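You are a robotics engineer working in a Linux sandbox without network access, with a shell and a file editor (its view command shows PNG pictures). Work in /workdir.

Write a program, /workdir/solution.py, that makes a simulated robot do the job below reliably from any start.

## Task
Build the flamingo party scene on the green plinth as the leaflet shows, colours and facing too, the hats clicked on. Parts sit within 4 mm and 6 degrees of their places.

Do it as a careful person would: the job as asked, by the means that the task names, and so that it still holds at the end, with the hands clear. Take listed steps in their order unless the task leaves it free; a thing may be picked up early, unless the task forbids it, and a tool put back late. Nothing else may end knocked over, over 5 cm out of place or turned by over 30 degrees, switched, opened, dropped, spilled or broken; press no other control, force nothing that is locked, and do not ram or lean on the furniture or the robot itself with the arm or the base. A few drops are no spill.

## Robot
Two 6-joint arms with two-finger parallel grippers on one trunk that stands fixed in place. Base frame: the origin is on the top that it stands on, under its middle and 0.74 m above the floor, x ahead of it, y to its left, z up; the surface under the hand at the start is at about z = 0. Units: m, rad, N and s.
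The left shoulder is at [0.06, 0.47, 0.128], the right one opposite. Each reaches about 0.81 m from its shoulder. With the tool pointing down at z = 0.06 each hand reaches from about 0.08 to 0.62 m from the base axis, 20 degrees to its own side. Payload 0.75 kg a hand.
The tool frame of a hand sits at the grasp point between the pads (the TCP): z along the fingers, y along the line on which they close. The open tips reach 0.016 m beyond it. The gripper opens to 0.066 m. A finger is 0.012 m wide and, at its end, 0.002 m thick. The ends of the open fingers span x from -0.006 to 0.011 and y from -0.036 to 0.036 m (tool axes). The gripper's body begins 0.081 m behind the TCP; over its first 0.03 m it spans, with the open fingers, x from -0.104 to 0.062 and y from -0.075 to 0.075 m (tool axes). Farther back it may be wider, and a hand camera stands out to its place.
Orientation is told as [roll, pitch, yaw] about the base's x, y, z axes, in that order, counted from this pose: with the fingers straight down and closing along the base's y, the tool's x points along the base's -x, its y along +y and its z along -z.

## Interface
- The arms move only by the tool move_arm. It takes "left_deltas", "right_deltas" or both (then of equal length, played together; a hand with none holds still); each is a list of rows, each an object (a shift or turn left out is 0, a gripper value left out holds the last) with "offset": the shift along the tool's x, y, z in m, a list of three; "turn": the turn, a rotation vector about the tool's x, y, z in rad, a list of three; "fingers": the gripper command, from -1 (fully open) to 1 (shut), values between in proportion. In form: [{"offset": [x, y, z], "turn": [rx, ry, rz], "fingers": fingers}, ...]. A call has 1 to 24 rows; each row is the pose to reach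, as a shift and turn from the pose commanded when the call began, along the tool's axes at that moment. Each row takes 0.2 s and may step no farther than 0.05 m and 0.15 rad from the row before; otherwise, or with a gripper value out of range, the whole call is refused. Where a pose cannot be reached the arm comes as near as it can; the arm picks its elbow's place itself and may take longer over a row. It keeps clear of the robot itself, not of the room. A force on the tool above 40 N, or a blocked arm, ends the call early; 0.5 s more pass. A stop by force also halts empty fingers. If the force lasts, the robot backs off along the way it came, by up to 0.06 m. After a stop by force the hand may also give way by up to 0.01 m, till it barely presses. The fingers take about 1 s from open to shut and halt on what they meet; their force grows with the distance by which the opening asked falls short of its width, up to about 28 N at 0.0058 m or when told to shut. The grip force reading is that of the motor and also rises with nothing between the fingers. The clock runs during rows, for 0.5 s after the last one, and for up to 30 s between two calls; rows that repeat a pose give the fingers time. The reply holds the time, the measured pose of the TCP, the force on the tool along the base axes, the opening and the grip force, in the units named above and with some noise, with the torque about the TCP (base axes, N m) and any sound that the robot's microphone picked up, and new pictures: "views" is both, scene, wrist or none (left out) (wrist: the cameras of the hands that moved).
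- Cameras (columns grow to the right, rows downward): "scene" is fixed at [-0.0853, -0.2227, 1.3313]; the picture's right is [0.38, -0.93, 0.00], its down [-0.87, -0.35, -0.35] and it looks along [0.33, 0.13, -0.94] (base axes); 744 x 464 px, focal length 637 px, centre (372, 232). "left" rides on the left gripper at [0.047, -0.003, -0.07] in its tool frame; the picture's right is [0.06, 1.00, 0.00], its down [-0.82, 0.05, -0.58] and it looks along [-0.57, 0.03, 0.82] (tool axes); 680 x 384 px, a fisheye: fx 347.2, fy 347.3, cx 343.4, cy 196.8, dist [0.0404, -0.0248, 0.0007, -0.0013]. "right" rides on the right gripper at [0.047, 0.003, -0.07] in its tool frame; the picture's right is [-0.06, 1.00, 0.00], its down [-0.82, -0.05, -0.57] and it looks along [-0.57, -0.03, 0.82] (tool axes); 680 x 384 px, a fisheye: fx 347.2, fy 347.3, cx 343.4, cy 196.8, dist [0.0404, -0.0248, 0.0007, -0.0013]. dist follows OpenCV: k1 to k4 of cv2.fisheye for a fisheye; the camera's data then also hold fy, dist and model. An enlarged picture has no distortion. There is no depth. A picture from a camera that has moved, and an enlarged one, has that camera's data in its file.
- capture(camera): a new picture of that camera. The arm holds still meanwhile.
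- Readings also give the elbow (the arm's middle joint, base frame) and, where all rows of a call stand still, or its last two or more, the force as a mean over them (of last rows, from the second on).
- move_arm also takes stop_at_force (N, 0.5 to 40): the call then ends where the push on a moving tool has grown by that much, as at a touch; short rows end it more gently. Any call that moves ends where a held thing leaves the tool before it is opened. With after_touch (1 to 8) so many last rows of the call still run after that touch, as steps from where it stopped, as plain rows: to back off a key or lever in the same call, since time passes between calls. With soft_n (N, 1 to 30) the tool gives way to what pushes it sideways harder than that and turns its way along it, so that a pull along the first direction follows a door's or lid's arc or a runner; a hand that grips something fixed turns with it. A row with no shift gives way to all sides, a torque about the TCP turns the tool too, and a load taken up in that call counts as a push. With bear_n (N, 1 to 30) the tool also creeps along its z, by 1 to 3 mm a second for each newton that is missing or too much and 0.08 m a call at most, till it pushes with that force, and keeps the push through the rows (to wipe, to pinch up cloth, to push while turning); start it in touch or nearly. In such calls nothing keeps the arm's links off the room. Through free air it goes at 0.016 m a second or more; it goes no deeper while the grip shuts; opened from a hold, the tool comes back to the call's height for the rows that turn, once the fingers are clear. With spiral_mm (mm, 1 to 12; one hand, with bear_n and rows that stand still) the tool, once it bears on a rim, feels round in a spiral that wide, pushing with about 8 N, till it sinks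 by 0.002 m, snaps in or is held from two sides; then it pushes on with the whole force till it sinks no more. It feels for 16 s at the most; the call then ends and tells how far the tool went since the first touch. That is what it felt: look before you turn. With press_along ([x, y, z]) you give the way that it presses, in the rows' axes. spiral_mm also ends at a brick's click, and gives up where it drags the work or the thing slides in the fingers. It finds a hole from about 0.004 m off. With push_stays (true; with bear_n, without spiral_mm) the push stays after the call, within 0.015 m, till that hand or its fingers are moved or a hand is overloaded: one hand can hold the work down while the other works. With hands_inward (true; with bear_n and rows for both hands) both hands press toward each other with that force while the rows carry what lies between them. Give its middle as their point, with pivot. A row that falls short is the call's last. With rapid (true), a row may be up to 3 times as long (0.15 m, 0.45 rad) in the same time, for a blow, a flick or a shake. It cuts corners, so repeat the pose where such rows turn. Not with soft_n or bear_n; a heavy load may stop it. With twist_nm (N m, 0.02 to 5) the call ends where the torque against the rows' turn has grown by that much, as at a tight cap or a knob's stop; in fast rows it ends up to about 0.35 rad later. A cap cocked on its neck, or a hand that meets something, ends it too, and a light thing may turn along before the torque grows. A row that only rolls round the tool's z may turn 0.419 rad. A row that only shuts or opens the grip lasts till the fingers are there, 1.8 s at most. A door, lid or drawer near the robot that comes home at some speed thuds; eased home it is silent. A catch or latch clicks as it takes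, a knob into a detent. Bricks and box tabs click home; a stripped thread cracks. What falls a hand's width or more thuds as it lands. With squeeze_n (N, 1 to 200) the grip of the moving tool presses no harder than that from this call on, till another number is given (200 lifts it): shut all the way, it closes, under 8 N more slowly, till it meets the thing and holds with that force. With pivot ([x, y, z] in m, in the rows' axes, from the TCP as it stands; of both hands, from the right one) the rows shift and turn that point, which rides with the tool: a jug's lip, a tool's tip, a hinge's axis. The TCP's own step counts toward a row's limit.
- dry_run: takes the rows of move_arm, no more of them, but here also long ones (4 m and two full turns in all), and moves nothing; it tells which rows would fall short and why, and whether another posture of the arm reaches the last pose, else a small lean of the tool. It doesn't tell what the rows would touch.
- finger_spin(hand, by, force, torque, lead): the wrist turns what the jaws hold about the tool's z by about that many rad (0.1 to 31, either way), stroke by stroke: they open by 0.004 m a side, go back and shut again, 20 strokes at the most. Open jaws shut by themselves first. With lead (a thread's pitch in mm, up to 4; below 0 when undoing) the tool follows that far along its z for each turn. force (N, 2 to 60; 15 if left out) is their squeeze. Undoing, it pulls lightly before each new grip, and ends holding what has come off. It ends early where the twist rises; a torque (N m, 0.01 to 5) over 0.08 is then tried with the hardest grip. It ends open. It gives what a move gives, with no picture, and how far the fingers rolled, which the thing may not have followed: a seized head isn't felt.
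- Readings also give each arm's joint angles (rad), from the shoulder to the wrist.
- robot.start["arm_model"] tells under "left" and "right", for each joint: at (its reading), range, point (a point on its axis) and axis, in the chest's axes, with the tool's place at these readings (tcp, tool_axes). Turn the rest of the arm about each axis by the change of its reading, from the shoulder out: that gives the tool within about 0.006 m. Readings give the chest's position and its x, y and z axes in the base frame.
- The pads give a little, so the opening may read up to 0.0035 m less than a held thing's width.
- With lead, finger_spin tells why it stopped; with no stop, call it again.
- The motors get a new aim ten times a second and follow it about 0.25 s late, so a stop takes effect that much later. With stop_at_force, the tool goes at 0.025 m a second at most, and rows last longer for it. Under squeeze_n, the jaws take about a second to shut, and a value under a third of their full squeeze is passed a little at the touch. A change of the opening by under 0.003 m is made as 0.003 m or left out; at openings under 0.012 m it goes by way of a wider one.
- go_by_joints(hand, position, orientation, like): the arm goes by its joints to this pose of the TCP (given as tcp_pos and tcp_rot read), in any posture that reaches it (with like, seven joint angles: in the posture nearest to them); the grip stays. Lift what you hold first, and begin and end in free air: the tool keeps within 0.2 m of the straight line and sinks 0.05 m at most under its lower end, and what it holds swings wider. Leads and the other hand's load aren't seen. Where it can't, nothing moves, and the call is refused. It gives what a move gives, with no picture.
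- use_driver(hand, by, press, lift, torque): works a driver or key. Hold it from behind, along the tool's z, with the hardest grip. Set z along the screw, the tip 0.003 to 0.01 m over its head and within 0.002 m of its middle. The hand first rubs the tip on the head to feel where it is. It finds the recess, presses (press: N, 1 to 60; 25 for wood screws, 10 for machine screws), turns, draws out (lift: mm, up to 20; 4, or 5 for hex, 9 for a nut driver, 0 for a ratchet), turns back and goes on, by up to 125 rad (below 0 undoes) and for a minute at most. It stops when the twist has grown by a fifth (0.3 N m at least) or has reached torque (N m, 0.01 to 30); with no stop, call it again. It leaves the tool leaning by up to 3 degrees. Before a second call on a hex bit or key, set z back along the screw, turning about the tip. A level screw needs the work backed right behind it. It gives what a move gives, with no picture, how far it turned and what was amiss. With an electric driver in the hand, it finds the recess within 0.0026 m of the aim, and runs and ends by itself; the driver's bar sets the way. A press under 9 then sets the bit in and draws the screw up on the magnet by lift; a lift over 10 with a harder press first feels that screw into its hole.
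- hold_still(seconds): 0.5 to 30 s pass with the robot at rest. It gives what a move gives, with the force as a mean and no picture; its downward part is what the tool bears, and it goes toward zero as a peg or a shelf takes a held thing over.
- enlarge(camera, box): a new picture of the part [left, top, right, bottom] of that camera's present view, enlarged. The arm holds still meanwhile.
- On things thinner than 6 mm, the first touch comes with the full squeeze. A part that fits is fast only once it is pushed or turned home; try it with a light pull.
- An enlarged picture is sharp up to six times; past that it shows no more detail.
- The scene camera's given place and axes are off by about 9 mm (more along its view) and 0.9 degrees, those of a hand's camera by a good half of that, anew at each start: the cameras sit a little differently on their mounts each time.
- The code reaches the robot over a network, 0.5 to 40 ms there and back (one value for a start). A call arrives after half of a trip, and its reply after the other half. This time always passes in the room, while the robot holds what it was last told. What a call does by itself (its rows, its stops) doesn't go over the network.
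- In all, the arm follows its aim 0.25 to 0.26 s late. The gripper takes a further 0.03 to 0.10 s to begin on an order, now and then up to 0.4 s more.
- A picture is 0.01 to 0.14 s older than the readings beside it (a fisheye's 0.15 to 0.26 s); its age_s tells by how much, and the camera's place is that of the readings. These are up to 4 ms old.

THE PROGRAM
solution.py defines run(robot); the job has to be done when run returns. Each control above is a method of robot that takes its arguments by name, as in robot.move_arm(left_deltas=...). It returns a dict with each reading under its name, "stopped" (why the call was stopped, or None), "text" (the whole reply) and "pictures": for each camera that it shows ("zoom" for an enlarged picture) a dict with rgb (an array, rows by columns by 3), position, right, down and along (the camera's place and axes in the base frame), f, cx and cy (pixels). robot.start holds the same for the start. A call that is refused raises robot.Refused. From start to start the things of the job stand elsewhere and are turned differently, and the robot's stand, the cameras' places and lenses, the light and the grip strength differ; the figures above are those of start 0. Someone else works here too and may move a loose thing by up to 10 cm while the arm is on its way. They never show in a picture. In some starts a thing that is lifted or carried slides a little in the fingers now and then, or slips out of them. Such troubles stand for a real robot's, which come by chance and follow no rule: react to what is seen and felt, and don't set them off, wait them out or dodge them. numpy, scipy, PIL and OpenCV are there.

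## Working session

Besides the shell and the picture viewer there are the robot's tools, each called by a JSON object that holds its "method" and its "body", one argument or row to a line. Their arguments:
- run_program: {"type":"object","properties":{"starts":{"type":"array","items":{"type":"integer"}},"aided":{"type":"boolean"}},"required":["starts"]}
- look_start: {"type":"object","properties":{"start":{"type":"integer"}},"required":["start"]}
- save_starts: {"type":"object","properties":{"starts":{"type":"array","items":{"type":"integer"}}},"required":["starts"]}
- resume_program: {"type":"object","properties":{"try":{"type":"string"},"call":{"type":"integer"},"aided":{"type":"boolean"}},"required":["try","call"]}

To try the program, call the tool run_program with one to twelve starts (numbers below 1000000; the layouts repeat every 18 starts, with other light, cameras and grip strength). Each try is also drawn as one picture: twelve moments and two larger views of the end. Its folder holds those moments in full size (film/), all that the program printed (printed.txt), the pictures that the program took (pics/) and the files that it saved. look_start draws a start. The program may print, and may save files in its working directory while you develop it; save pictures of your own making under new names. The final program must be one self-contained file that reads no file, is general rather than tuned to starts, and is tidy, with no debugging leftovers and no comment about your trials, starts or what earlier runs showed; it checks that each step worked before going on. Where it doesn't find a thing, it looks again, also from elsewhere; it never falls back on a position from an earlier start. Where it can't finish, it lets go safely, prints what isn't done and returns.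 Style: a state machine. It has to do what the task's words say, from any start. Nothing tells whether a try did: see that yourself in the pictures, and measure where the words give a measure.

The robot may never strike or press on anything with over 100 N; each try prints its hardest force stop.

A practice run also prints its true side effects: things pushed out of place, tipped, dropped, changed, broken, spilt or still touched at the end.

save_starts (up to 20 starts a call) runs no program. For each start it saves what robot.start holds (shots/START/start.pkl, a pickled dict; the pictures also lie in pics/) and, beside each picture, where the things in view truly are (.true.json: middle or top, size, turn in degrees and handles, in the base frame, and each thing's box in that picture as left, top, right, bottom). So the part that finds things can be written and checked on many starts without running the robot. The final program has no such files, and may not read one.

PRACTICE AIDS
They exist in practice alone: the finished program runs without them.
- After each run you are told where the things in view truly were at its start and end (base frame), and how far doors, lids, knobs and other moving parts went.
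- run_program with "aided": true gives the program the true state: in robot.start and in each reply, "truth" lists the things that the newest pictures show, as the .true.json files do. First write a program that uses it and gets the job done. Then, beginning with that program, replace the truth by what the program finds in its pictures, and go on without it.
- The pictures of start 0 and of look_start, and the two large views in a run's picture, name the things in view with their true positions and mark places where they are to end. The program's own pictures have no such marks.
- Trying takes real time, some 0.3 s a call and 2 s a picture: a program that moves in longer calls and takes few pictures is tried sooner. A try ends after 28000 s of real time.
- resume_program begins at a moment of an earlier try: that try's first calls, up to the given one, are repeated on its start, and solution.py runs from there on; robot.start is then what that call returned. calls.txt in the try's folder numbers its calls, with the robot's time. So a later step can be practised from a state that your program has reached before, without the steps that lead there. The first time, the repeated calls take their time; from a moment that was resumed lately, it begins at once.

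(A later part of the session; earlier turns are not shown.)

View /workdir/viz/fin_0.png

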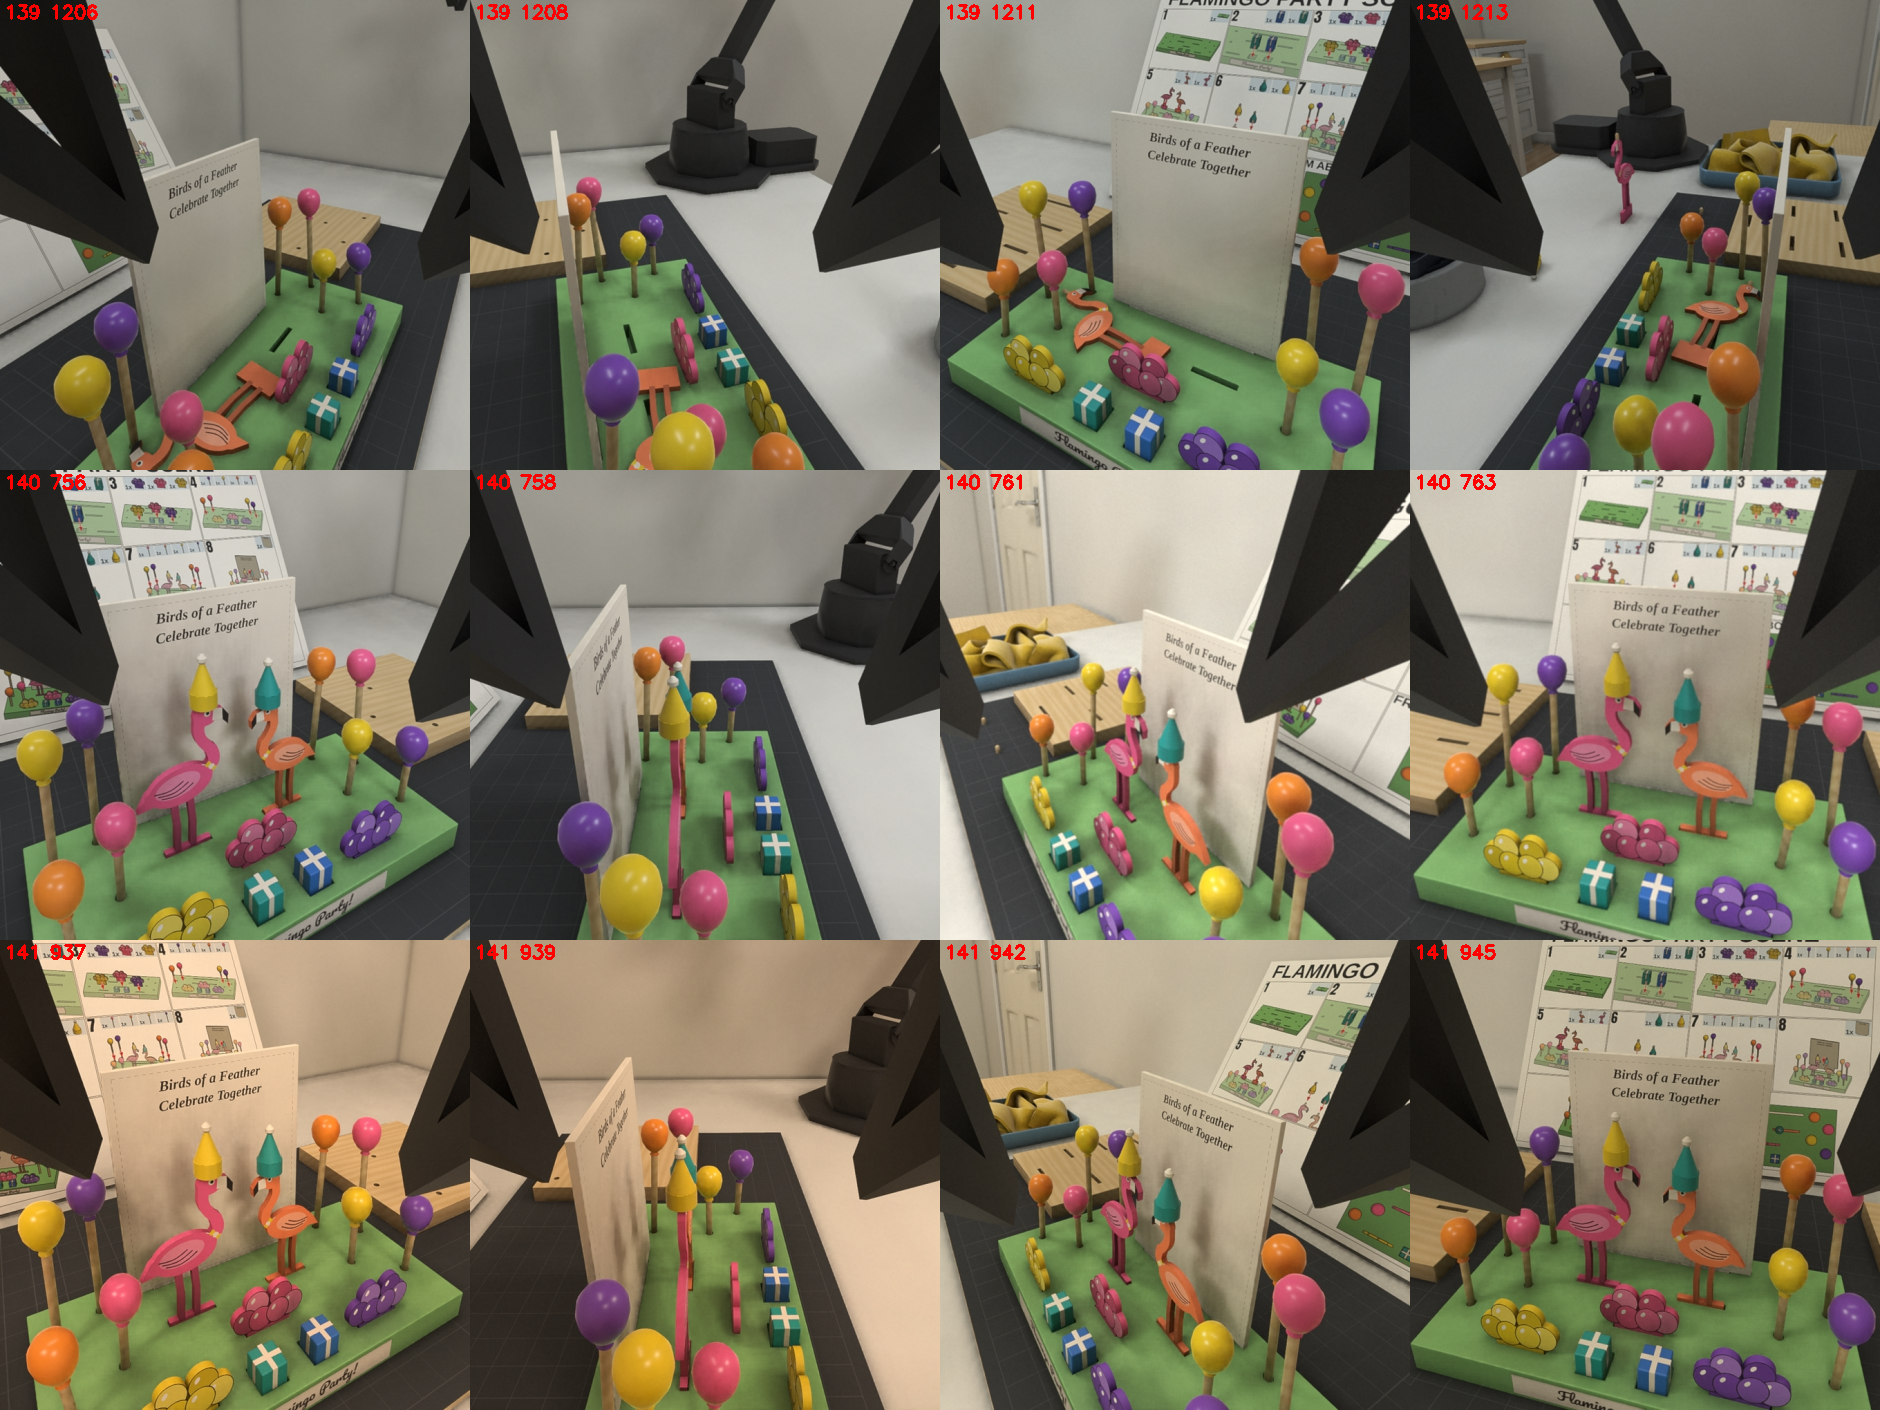

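View /workdir/viz/fin_1.png

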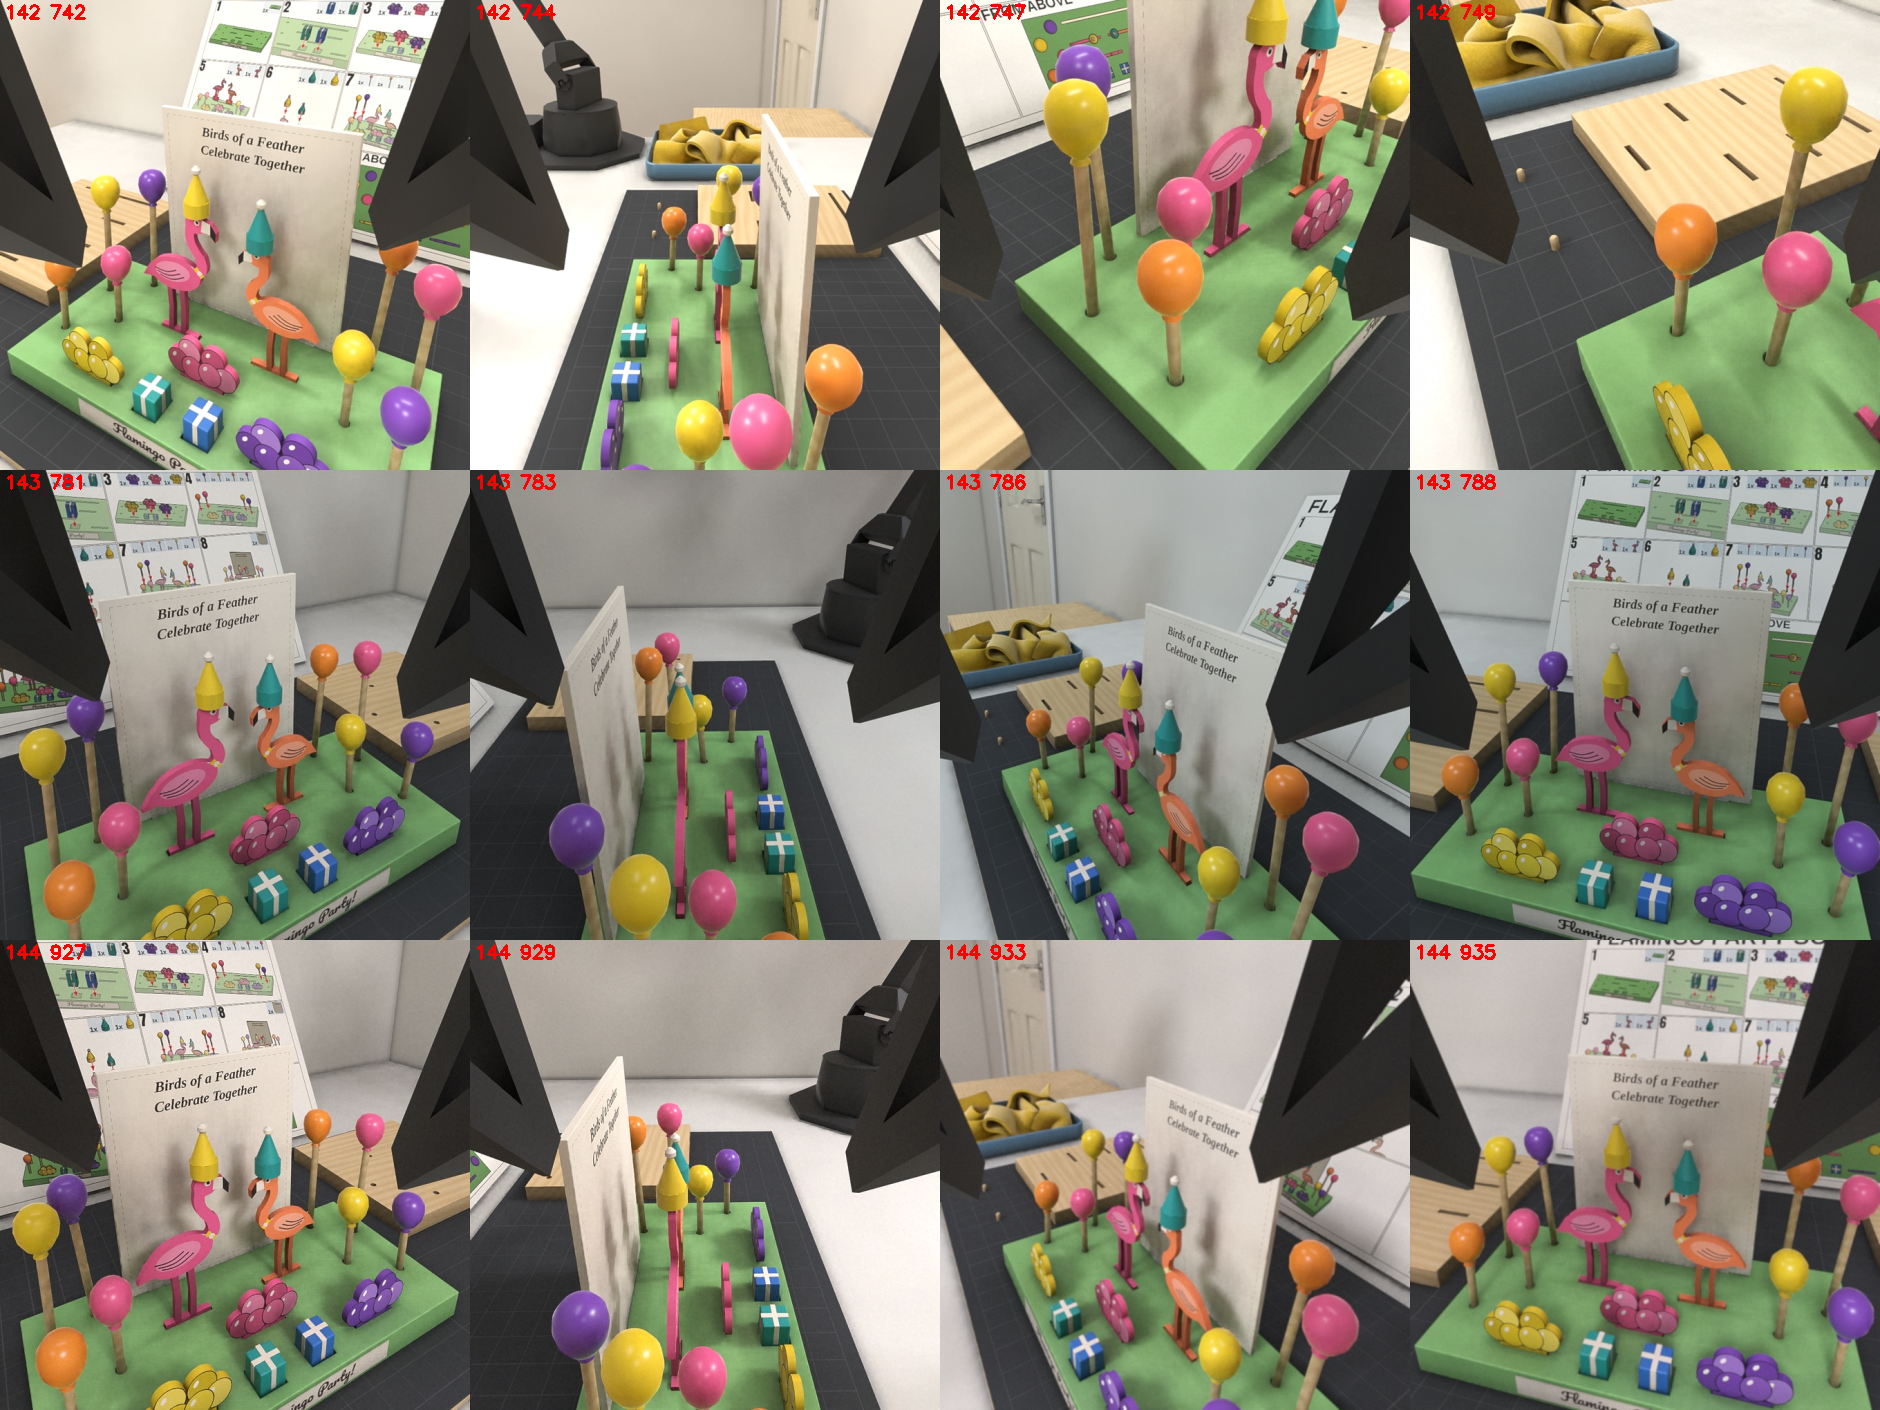

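```bash
cd /workdir && cat src/k_job.py
```

```text
# -------------------------------------------------------- the state machine

# The first look round, for the left hand (mirrored for the right): the point of the table looked at,
# azimuth and elevation of the line of sight, its length, and the camera's roll.
SURVEY = [(0.31, 0.0, -75, 50, 0.30, 0), (0.31, 0.0, -50, 70, 0.3, -70), (0.31, 0.0, -30, 65, 0.30, 0),
          (0.31, 0.0, -50, 70, 0.3, 60), (0.31, 0.0, -5, 55, 0.28, 0), (0.42, 0.1, -10, 70, 0.3, 0),
          (0.42, 0.2, 0, 50, 0.33, 0), (0.42, 0.33, 25, 60, 0.3, 0), (0.42, 0.36, -30, 75, 0.3, 0),
          (0.42, 0.2, -40, 70, 0.3, 0), (0.2, 0.12, -60, 75, 0.33, 0), (0.17, 0.1, -120, 65, 0.33, 0),
          (0.15, 0.22, -115, 75, 0.33, 0), (0.2, 0.33, -90, 70, 0.33, 0), (0.22, 0.4, -40, 85, 0.33, 0),
          (0.26, 0.46, 15, 70, 0.33, 0)]
# Where a lost part is looked for.
SEARCH = np.c_[(*combinations((0.13, 0.29, 0.45), (-0.36, -0.18, 0, 0.18, 0.34)), np.full(15, 0.02))]
PATIENCE = 8    # setbacks with one part before it is left undone
HOVER = 12 * MM
LEAN = 3 * DEG  # how far a stick tips towards a side of its hole
DRAG = 13       # N; a rising hand mostly reads less than that from its joints' friction alone


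def cube(middle, half):
    return middle + half * np.r_[np.eye(3), -np.eye(3)]


class Job:
    """Each state is a method that does its step, checks it, and returns the next state."""

    def __init__(self, robot):
        self.arms = [Arm(robot, side) for side in SHOULDERS]
        self.arms[0].other, self.arms[1].other = self.arms[::-1]
        self.scene = self.part = self.grip = self.landing = None
        self.place = None       # where the part is to be put down, if not in its seat
        self.way = None         # the joint angles on the last stretch to the part
        self.holding = False
        self.views = []
        self.shunned = []       # the camera's places before setbacks
        self.setbacks = 0
        self.inspected = False
        self.reviewed = False   # since the last inspection
        self.finishing = 0      # tries at ending safely

    # ---- helpers

    def loaded_hand(self):
        return self.grip.hand(self.scene.obstacles(self.part), self.part.shape)

    def park(self, *arms):
        """Takes the arms to rest, fingers open. One that finds no path lets the other go first and backs out."""
        for second_try, arm in itertools.product((False, True), sorted(arms, key=lambda arm: -arm.tool[2, 3])):
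            hand, rest = Hand(arm, self.scene.obstacles(), arm.opening), rest_joints(arm)
            if np.abs(arm.q - rest).max() > 0.1:
                if second_try:
                    self.withdraw(hand)
                    hand.go(rest)
                elif route := hand.route(arm.q, rest):
                    arm.follow(*route)
            if second_try and arm.opening < OPEN - 3 * MM:
                arm.grip(OPEN)

    def nearest_arm(self, point):
        """The nearer of the arms whose hands are empty."""
        if self.holding:
            return self.grip.arm.other
        return min(self.arms, key=lambda arm: norm(SHOULDERS[arm.side] - point))

    def look_at(self, arm, sights, elevations, distances, frame_points=None, unknown=np.zeros((0, 16))):
        """Views of the sights from two sides, enlarged to the frame's points if there are any."""
        obstacles, screens, views = np.r_[self.scene.obstacles(), unknown], self.scene.obstacles(self.part), []
        for route in viewpoints(arm, obstacles, sights, screens, elevations, distances, self.shunned[-4:]):
            arm.follow(*route, hold=3)
            views.append(arm.look() if frame_points is None else arm.zoom(frame_points))
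        return views

    def look_from_above(self, arm, target, clearance):
        """Views of a stretch of table, with the hand kept over whatever may stand there."""
        return self.look_at(arm, cube(target * [1, 1, 0] + 0.04 * Z, 0.02), (65, 50, 80),
                            max(0.22, clearance + 0.1) + np.array([0, 0.06, 0.12]),
                            unknown=box(pose(0.45 * X), (0.22, 0.6, clearance)))

    def check_hold(self):
        """Follows the held part with the hand, and makes sure that it is still there."""
        self.part.T = self.grip.arm.tool @ inv(self.grip.G)
        if not 0.3 * self.grip.width < self.grip.arm.opening < self.grip.opening - 2 * MM:
            self.holding = False
            raise Setback(f"the {self.part} is not in the hand")

    def doubt_stand(self):
        """The first time that an untouched part is off its place, what it stands on may have been moved."""
        if not (self.part.handled or self.part.missed):
            self.part.missed = True
            raise Displaced(f"the {self.part} has been moved", 0.25)

    def withdraw(self, hand, rise=0.0):
        if len(way := hand.retreat(rise)):
            hand.arm.follow(way, pace=0.5)

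    def tilt(self, pivot, wanted):
        """Tips the held part about the pivot till it lies the wanted way from there, in the pivot's frame."""
        arm = self.grip.arm
        for _ in range(3):
            swing = np.cross(unit(apply(inv(pivot), self.part.heart)[0]), wanted)
            log("tilt", 1000 * apply(inv(pivot), self.part.heart)[0], 1000 * swing)
            if norm(swing) < LEAN / 4:
                break
            arm.follow(arm.joints_for(pivot @ from_twist(np.r_[0, 0, 0, swing]) @ inv(pivot) @ arm.tool), hold=2)
            self.check_hold()

    def let_go(self):
        arm = self.grip.arm
        arm.follow(arm.q)
        arm.grip(self.grip.opening)
        self.holding = False
        self.withdraw(self.grip.hand(self.scene.obstacles()))

    def give_up_hold(self):
        """Lets go; a part that is still held is first lowered as far as there is room."""
        arm = self.grip.arm
        if self.holding:
            self.holding = False
            way = arm.joints_for(shifted(arm.tool, np.outer(np.arange(0, 0.4, 0.006), -Z)))
            way = way[np.logical_and.accumulate(self.loaded_hand().room(way) > 0)]
            if len(way):
                arm.follow(way, hold=2)
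                self.check_hold()
        self.let_go()

    def hover_over(self, poses, height):
        """Carries the part to that height over the easiest of the poses that there is room for."""
        hand, grip, arm = self.loaded_hand(), self.grip, self.grip.arm
        targets = shifted(poses @ grip.G, height * Z)
        apart = norm(to_twist(inv(targets) @ arm.tool) / np.repeat([0.03, 0.3], 3), axis=1)
        least_room = -min(2 + 2 * grip.setbacks, 7) * MM      # the hand's balls have that much to spare
        if apart.min() < 1 and len(grip.easiest(poses[[apart.argmin()]], hand.obstacles, least_room)):
            arm.follow(*arm.joints_for(shifted(targets[apart.argmin()], [8 * MM * Z, 0 * Z])), hold=2)
            return True
        self.park(arm.other)
        if hand.room(arm.q)[0] < FREE / 2:
            self.withdraw(hand, LIFT - HOVER)
        for T in grip.easiest(poses, hand.obstacles, least_room)[:5]:
            way = hand.way_out(shifted(T @ grip.G, height * Z), LIFT - HOVER)
            route = way is not None and hand.route(arm.q, way[-1])
            if route:
                arm.follow(*route, way[::-1], hold=2)
                return True
        return False

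    def seat_points(self):
        """Points round the part and its seat, for a picture of both."""
        return np.r_[apply(self.part.T, self.part.shape.corners.clip(None, 0.12)),
                     cube(self.scene.mouth(self.part)[:3, 3], 0.035)]

    def seen_in_seat(self):
        """Whether the other hand's camera shows the part in its seat."""
        part, scene = self.part, self.scene
        self.views = [self.grip.arm.other.zoom(self.seat_points())]
        scene.register(self.views)
        seat = nearest_turn(scene.goal(part), part.shape, part.T)
        if part.shape.top_heavy:
            seat = pose(seat[:3, 3], part.T[:3, :3])
        fit = fit_outline(part, seat, self.views, scene.obstacles(part), (5, 3, 1.5, 1), (2 * MM, 0.04))
        log("sits", str(part), float(fit.support), 1000 * to_twist(inv(seat) @ fit.T))
        sight = unit(seat[:3, 3] - self.views[0].eye)
        T = shifted(fit.T, sight * (sight @ (seat - fit.T)[:3, 3]))     # one view tells little about the distance
        if fit.support > 0.3 and scene.in_seat(part, T):
            part.T = T
            return True
        return False

    # ---- states

    def survey(self):
        """Looks round with both hands, calibrates them on the plinth and finds the things.
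        After a setback, the looks come from other sides."""
        views = []
        for arm in self.arms:
            arm.follow(rest_joints(arm))
        for arm in self.arms[::-1]:
            mirror = np.sign(SHOULDERS[arm.side][1])
            for x, y, azimuth, elevation, distance, roll in SURVEY:
                target = np.array([x, y * mirror if y else -0.04, 0.02])
                azimuth = mirror * (azimuth - 6 * self.setbacks)
                arm.follow(arm.sighting(target, azimuth * DEG, elevation * DEG, distance, mirror * roll * DEG), hold=2)
                views.append(arm.look())
            arm.follow(rest_joints(arm))
        self.scene = Scene(calibrate(self.arms, views), views)
        self.scene.find(self.scene.parts, views)
        self.scene.find_studs(views)
        return self.choose

    def choose(self):
        """Takes up the next part in the leaflet's order; parts with no known place are looked for first."""
        waiting = [part for part in self.scene.parts if not part.seated and part.setbacks < PATIENCE
                   and (part.bearer is None or part.bearer.setbacks < PATIENCE)]
        missing = [part for part in waiting if part.T is None]
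        self.part, self.grip, self.place = (missing + waiting + [None])[0], None, None
        self.views = []
        if missing:
            return self.search
        if self.reviewed or not (waiting or self.inspected):
            return self.inspect
        return self.locate if waiting else self.finish

    def search(self):
        """Looks for a lost part, first where it was last seen, then farther and farther from there."""
        part, scene = self.part, self.scene
        missing = [other for other in scene.parts if other.T is None]
        clearance = RACK_TOP + max(other.shape.height for other in missing)
        first = scene.plinth[:3, 3] if part.lost_at is None else part.lost_at
        views = []
        for target in [first, *sorted(SEARCH, key=lambda target: norm(target - first))]:
            arm = self.nearest_arm(target)
            self.park(*self.arms if not views else [arm.other])
            try:
                views += self.look_from_above(arm, target, clearance)
            except Setback:
                continue
            scene.find([other for other in missing if other.T is None], views[-6:])
            if part.T is not None:
                return self.choose
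        raise Setback(f"the {part} was not found", PATIENCE / 3)

    def locate(self):
        """Takes a close look at the part."""
        part, scene = self.part, self.scene
        self.park(*self.arms)
        grip, known = direct_grip(scene, part, self.arms, scene.obstacles(part)), part.T
        extent = norm(part.shape.corners - part.shape.heart, axis=1).max() + 0.012
        self.views = self.look_at(grip.arm if grip else self.nearest_arm(part.heart),
                                  apply(part.T, part.shape.mark_points * [0, 1, 1]), (50, 35, 65, 80),
                                  max(0.17, 2.3 * extent) + np.array([0, 0.05, 0.11]), cube(part.heart, extent))
        scene.find([part], self.views)
        found, part.T = part.T, known
        if found is None or norm(apply(found, part.shape.heart) - part.heart) > 12 * MM:
            self.doubt_stand()
        if found is None:
            self.park(*self.arms)
            part.lose()
            raise Setback(f"the {part} is not where it was")
        part.T, part.seated = found, scene.sits_right(part, found)
        return self.choose if part.seated else self.plan

    def plan(self):
        """Picks the hand and its grip."""
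        self.grip, self.place = best_grip(self.scene, self.part, self.arms)
        log("grip", self.grip.arm.side, 1000 * apply(self.grip.G, [0.0025, 0, 0.016])[0], self.grip.G[:3, 2], 1000 * self.grip.opening, float(self.grip.cost), self.place is not None)
        return self.approach

    def approach(self):
        """Brings the hand before the part and lets its own camera see that the part is still there."""
        part, scene, grip = self.part, self.scene, self.grip
        self.park(grip.arm.other)
        hand, planned = grip.hand(scene.obstacles()), part.heart
        way = hand.way_out(scene.grounded(part) @ grip.G)
        if way is None:
            raise Setback(f"there is no room to reach the {part}")
        grip.arm.grip(grip.opening)
        hand.go(way[-1], hold=3)
        view = grip.arm.zoom(np.r_[apply(part.T, part.shape.corners), cube(part.heart, 0.02)])
        view.play = 0.3 * MM
        self.views.append(view)
        alone = fit_outline(part, part.T, [view], scene.obstacles(part), (4, 2.5, 1.5), (2 * MM, 0.02))
        fit = fit_outline(part, alone.T, self.views, scene.obstacles(part), (3, 2, 1))
        log("approach", float(alone.support), float(fit.support), 1000 * (apply(fit.T, part.shape.heart)[0] - part.heart))
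        if alone.support < 0.15:
            self.doubt_stand()
            raise Setback(f"the {part} is no longer where it was")
        part.T = fit.T if part.shape.turns else shifted(part.T, apply(fit.T, part.shape.heart)[0] - planned)
        tools = grip.arm.tool_at(way[::-1])
        self.way = grip.arm.joints_for(shifted(tools, (scene.grounded(part) @ grip.G - tools[-1])[:3, 3]))
        return self.grasp

    def grasp(self):
        """Takes the part; one that is in its seat already only has to be set right."""
        part, grip, arm = self.part, self.grip, self.grip.arm
        arm.follow(self.way, pace=0.4, hold=2)
        log("grasp error", 1000 * to_twist(inv(part.T @ grip.G) @ arm.tool))
        arm.grip(0)
        log("width", arm.opening, arm.reply[arm.side + "_grasp_force"])
        grip.G = inv(part.T) @ arm.tool
        self.holding, part.handled, self.landing = True, True, Landing(grip, part.shape)
        self.check_hold()
        if (part.bearer or part.shape.top_heavy) and self.scene.in_seat(part, part.T):
            self.landing.aim_at(self.scene.mouth(part), part.T)
            return self.straighten if part.clicked else self.click if part.bearer else self.lean
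        return self.lift

    def lift(self):
        """Draws the part up. A stick that leans may bind in its hole and take the rack along, so it is
        set upright first. A part that feels heavy all the same is let down and taken anew."""
        part, arm = self.part, self.grip.arm
        if part.shape.top_heavy and part.T[2, 2] > np.cos(3 * LEAN):
            self.tilt(pose(apply(part.T, part.shape.depth / 2 * Z)[0]), Z)
        start, height = arm.q, arm.tool[2, 3]
        for stretch in filter(len, np.split(self.loaded_hand().retreat(LIFT), [3])):
            arm.follow(stretch, pace=0.5)
            log("lift", 1000 * (arm.tool - arm.tool_at(start))[:3, 3], arm.reply[arm.side + "_ft_force"])
            if arm.reply[arm.side + "_ft_force"][2] < -DRAG - 1.5 * part.setbacks:
                arm.follow(start, pace=0.1, hold=2)
                log("lowered", 1000 * (arm.tool[2, 3] - height), arm.reply[arm.side + "_ft_force"])
                self.holding = arm.tool[2, 3] > height + 8 * MM     # if it won't go back, it has come out
                raise Setback(f"the {part} did not come free at once")
        self.check_hold()
        return self.carry if self.place is None else self.put_down

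    def put_down(self):
        """Lays the part on the bare table, to be taken anew."""
        grip, arm = self.grip, self.grip.arm
        if not self.hover_over(self.place[None], HOVER):
            self.place = better_place(self.scene, self.part, grip, self.arms)
            raise Setback(f"there is no room to put the {self.part} down")
        self.check_hold()
        tips = hand_balls(round(grip.opening, 3))[:FINGER_BALLS]
        sunk = -gaps(self.scene.floors, apply(self.place @ grip.G, tips[:, :3]), tips[:, 3]).min()
        arm.follow(arm.joints_for(shifted(self.place @ grip.G, (1 * MM + max(sunk, 0)) * Z)), pace=0.1, hold=2)
        self.check_hold()
        self.let_go()
        self.part.put_downs += 1
        if self.part.put_downs > 2 and not self.finishing:
            raise Setback(f"the {self.part} had to be put down again and again")
        return self.choose

    def carry(self):
        """Brings the part over its seat."""
        part, scene = self.part, self.scene
        if not self.hover_over(seated_poses(scene.goal(part), part.shape), part.shape.depth + HOVER):
            if part.shape.turns != 1 or self.grip.setbacks > 2.5:   # a flat part may topple when it is put down
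                self.place = better_place(scene, part, self.grip, self.arms)
            raise Setback(f"there is no room to bring the {part} to its seat")
        self.check_hold()
        return self.measure

    def measure(self):
        """The other hand looks where the seat is, and how the part lies in the fingers."""
        part, scene, grip = self.part, self.scene, self.grip
        ends, body = np.outer((-1, 1), part.shape.span * Y), np.outer((0.15, 0.3), part.shape.height * Z)
        sights = np.r_[apply(scene.mouth(part), ends + 1 * MM * Z), apply(part.T, np.r_[ends, body])]
        self.views = self.look_at(grip.arm.other, sights, (30, 20, 40, 52), (0.16, 0.2, 0.26, 0.33), self.seat_points())
        self.check_hold()
        unsure = 2 - (scene.register_on(part.bearer, self.views) if part.bearer else scene.register(self.views))
        views = [view.carried(grip.arm.tool) for view in self.views]
        fit = fit_in_hand(part, grip.arm.tool, views, scene.obstacles(part))
        change = to_twist(inv(part.T) @ fit.T)
        log("in hand", 1000 * change, float(fit.support), unsure, "plinth", 1000 * scene.plinth[:2, 3], 1000 * scene.plinth[1, 0])
        if fit.support < 0.35:
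            raise Setback(f"the {part} could not be made out in the hand", 0.7)
        part.T, grip.G = fit.T, inv(fit.T) @ grip.arm.tool
        if norm(change[3:5]) > 0.07 or norm(change[:3]) > 7 * MM:
            raise Setback(f"the {part} has moved in the fingers", 0.25)
        if unsure == 2 and grip.setbacks > 0.4:
            raise Displaced("the plinth is not where it was")
        if unsure == 2 or unsure and grip.setbacks < 0.9:
            raise Setback(f"the seat of the {part} was not seen from two sides", 0.5)
        return self.insert

    def insert(self):
        """Lets the part's foot down into its seat."""
        part, landing = self.part, self.landing
        landing.aim_at(self.scene.mouth(part), part.T)
        if not landing.touch_down():
            raise Setback(f"the {part} did not find its way in", 0.4)
        if part.bearer:
            return self.click
        home = landing.slide_home()
        self.check_hold()
        if not (home or self.seen_in_seat()):
            self.withdraw(self.loaded_hand(), LIFT)
            raise Setback(f"the {part} stuck on its way in")
        return self.lean if part.shape.top_heavy else self.release

    def click(self):
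        """Presses a hat home. On its peg it counts as put down: a pull might lift the bearer with it."""
        self.holding = False
        self.part.clicked = self.landing.click_home()
        self.check_hold()
        if not self.part.clicked:
            raise Setback(f"the {self.part} was not heard to click on", PATIENCE / 3)
        return self.straighten

    def straighten(self):
        """A flamingo that stays tipped in its slot takes its hat too far aside. So it is set upright by the hat."""
        part, bearer = self.part, self.part.bearer
        self.holding, bearer.T = False, self.scene.goal(bearer)
        self.tilt(self.scene.mouth(part) @ pose((bearer.shape.depth / 2 - part.seat[2, 3]) * Z), Z)
        return self.release

    def lean(self):
        """A tall stick tips over in its square hole, too far if into a corner. So it is leant on a side."""
        pivot = self.scene.mouth(self.part) @ pose(-self.part.shape.depth / 2 * Z)
        sides = np.array([X, Y, -X, -Y])
        self.tilt(pivot, Z + LEAN * sides[(sides @ apply(inv(pivot), self.part.heart)[0]).argmax()])
        return self.release

    def release(self):
        """Lets go, and looks whether the part stays in its seat."""
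        self.let_go()
        self.part.seated, self.inspected = self.seen_in_seat(), False
        if not self.part.seated:
            raise Setback(f"the {self.part} was not seen in its seat")
        return self.choose

    def recover(self):
        """After a setback: goes on with a part that is still held, else lets go and starts afresh."""
        part = self.part
        if self.holding:
            self.check_hold()
            if gaps(self.scene.floors, apply(part.T, part.shape.corners)).min() < 3 * MM:
                self.withdraw(self.loaded_hand(), LIFT)
            take_anew = self.grip.setbacks > 2.5 and part.shape.turns != 1
            if self.place is None and (take_anew or part.setbacks >= PATIENCE):
                self.place = better_place(self.scene, part, self.grip, self.arms)
            if part.setbacks < PATIENCE + 2:
                return self.carry if self.place is None else self.put_down
        if self.grip:
            self.give_up_hold()
        return self.choose

    def review(self):
        """Looks from above where the plinth, the racks and the mat have got to; a hand with a part makes way.
        Without the plinth the job ends: the hands could not even keep clear of it."""
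        scene, views = self.scene, []
        if self.holding:
            self.withdraw(self.loaded_hand(), LIFT)
            self.park(self.grip.arm.other)
            self.loaded_hand().go(rest_joints(self.grip.arm))
            self.check_hold()
        else:
            self.park(*self.arms)
        for _ in range(3):
            for target in (scene.plinth[:3, 3], *scene.racks[:, :3]):
                arm = self.nearest_arm(target)
                if not self.holding:
                    self.park(arm.other)
                try:
                    views += self.look_from_above(arm, target, RACK_TOP + max(p.shape.height for p in scene.parts))
                except Setback:
                    continue
            if scene.find_plinth(views):
                scene.follow_stands(views)
                self.reviewed = any(part.seated for part in scene.parts)
                return self.recover if self.holding else self.choose
            self.shunned += [view.eye for view in views[::-1]]
        print("The plinth was not found.")
        return self.finish

    def inspect(self):
        """A look at all that is built. A part that no longer shows in its seat gets its turn again."""
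        scene, views = self.scene, []
        tops = np.vstack([apply(scene.goal(part), (part.shape.height + 3 * MM) * Z)
                          for part in scene.parts if part.bearer is None])
        reviewed, self.reviewed, self.inspected = self.reviewed, False, True
        for arm in self.arms:
            self.park(*self.arms)
            views += self.look_at(arm, tops, (35, 25, 50), (0.26, 0.32), np.r_[tops, apply(scene.plinth, RIMS)])
        if not scene.register(views) and not reviewed:
            raise Displaced("the plinth is not where it was")
        for part in (part for part in scene.parts if part.seated):
            score, T = scene.try_pose(part, part.T, views)
            log("inspect", str(part), float(score), 1000 * to_twist(inv(scene.goal(part)) @ T))
            if score > 0.25:
                part.T = T
            if score <= 0.25 or not scene.sits_right(part, T):
                part.seated, part.trouble, part.setbacks = False, "it was not seen in its seat", part.setbacks + 1.5
        return self.choose

    def finish(self):
        """Lets go of whatever is held, as low as may be, and takes the hands away."""
        self.finishing += 1
        if self.holding and self.finishing == 1:
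            self.place = better_place(self.scene, self.part, self.grip, self.arms)
            if self.place is not None:
                self.put_down()
        if self.grip:
            self.give_up_hold()
        self.park(*self.arms)
        return None

    def after(self, setback):
        """Counts the setback and gives the state to go on with."""
        self.setbacks += setback.weight
        self.shunned += [view.eye for view in self.views[:2]]
        if self.part:
            self.part.setbacks += setback.weight
            self.part.trouble = str(setback)
        if self.grip:
            self.grip.setbacks += setback.weight
        if self.scene is None:
            print(f"The first look round failed: {setback}.")
            return self.survey if self.setbacks < 3 else None
        if self.finishing or self.setbacks > 6 * PATIENCE:
            return self.finish if self.finishing < 3 else None
        return self.review if isinstance(setback, Displaced) else self.recover

    def report(self):
        undone = [part for part in (self.scene.parts if self.scene else kit()) if not part.seated]
        for part in undone:
            print(f"Not done: the {part} is not in its place ({part.trouble}).")
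        if not undone:
            print("The scene is built.")


def run(robot):
    job = Job(robot)
    state = job.survey
    while state:
        try:
            state = state()
        except Setback as setback:
            state = job.after(setback)
        except (ValueError, IndexError, cv2.error) as error:
            state = job.after(Setback(f"a reckoning failed: {error}"))
    job.report()
```

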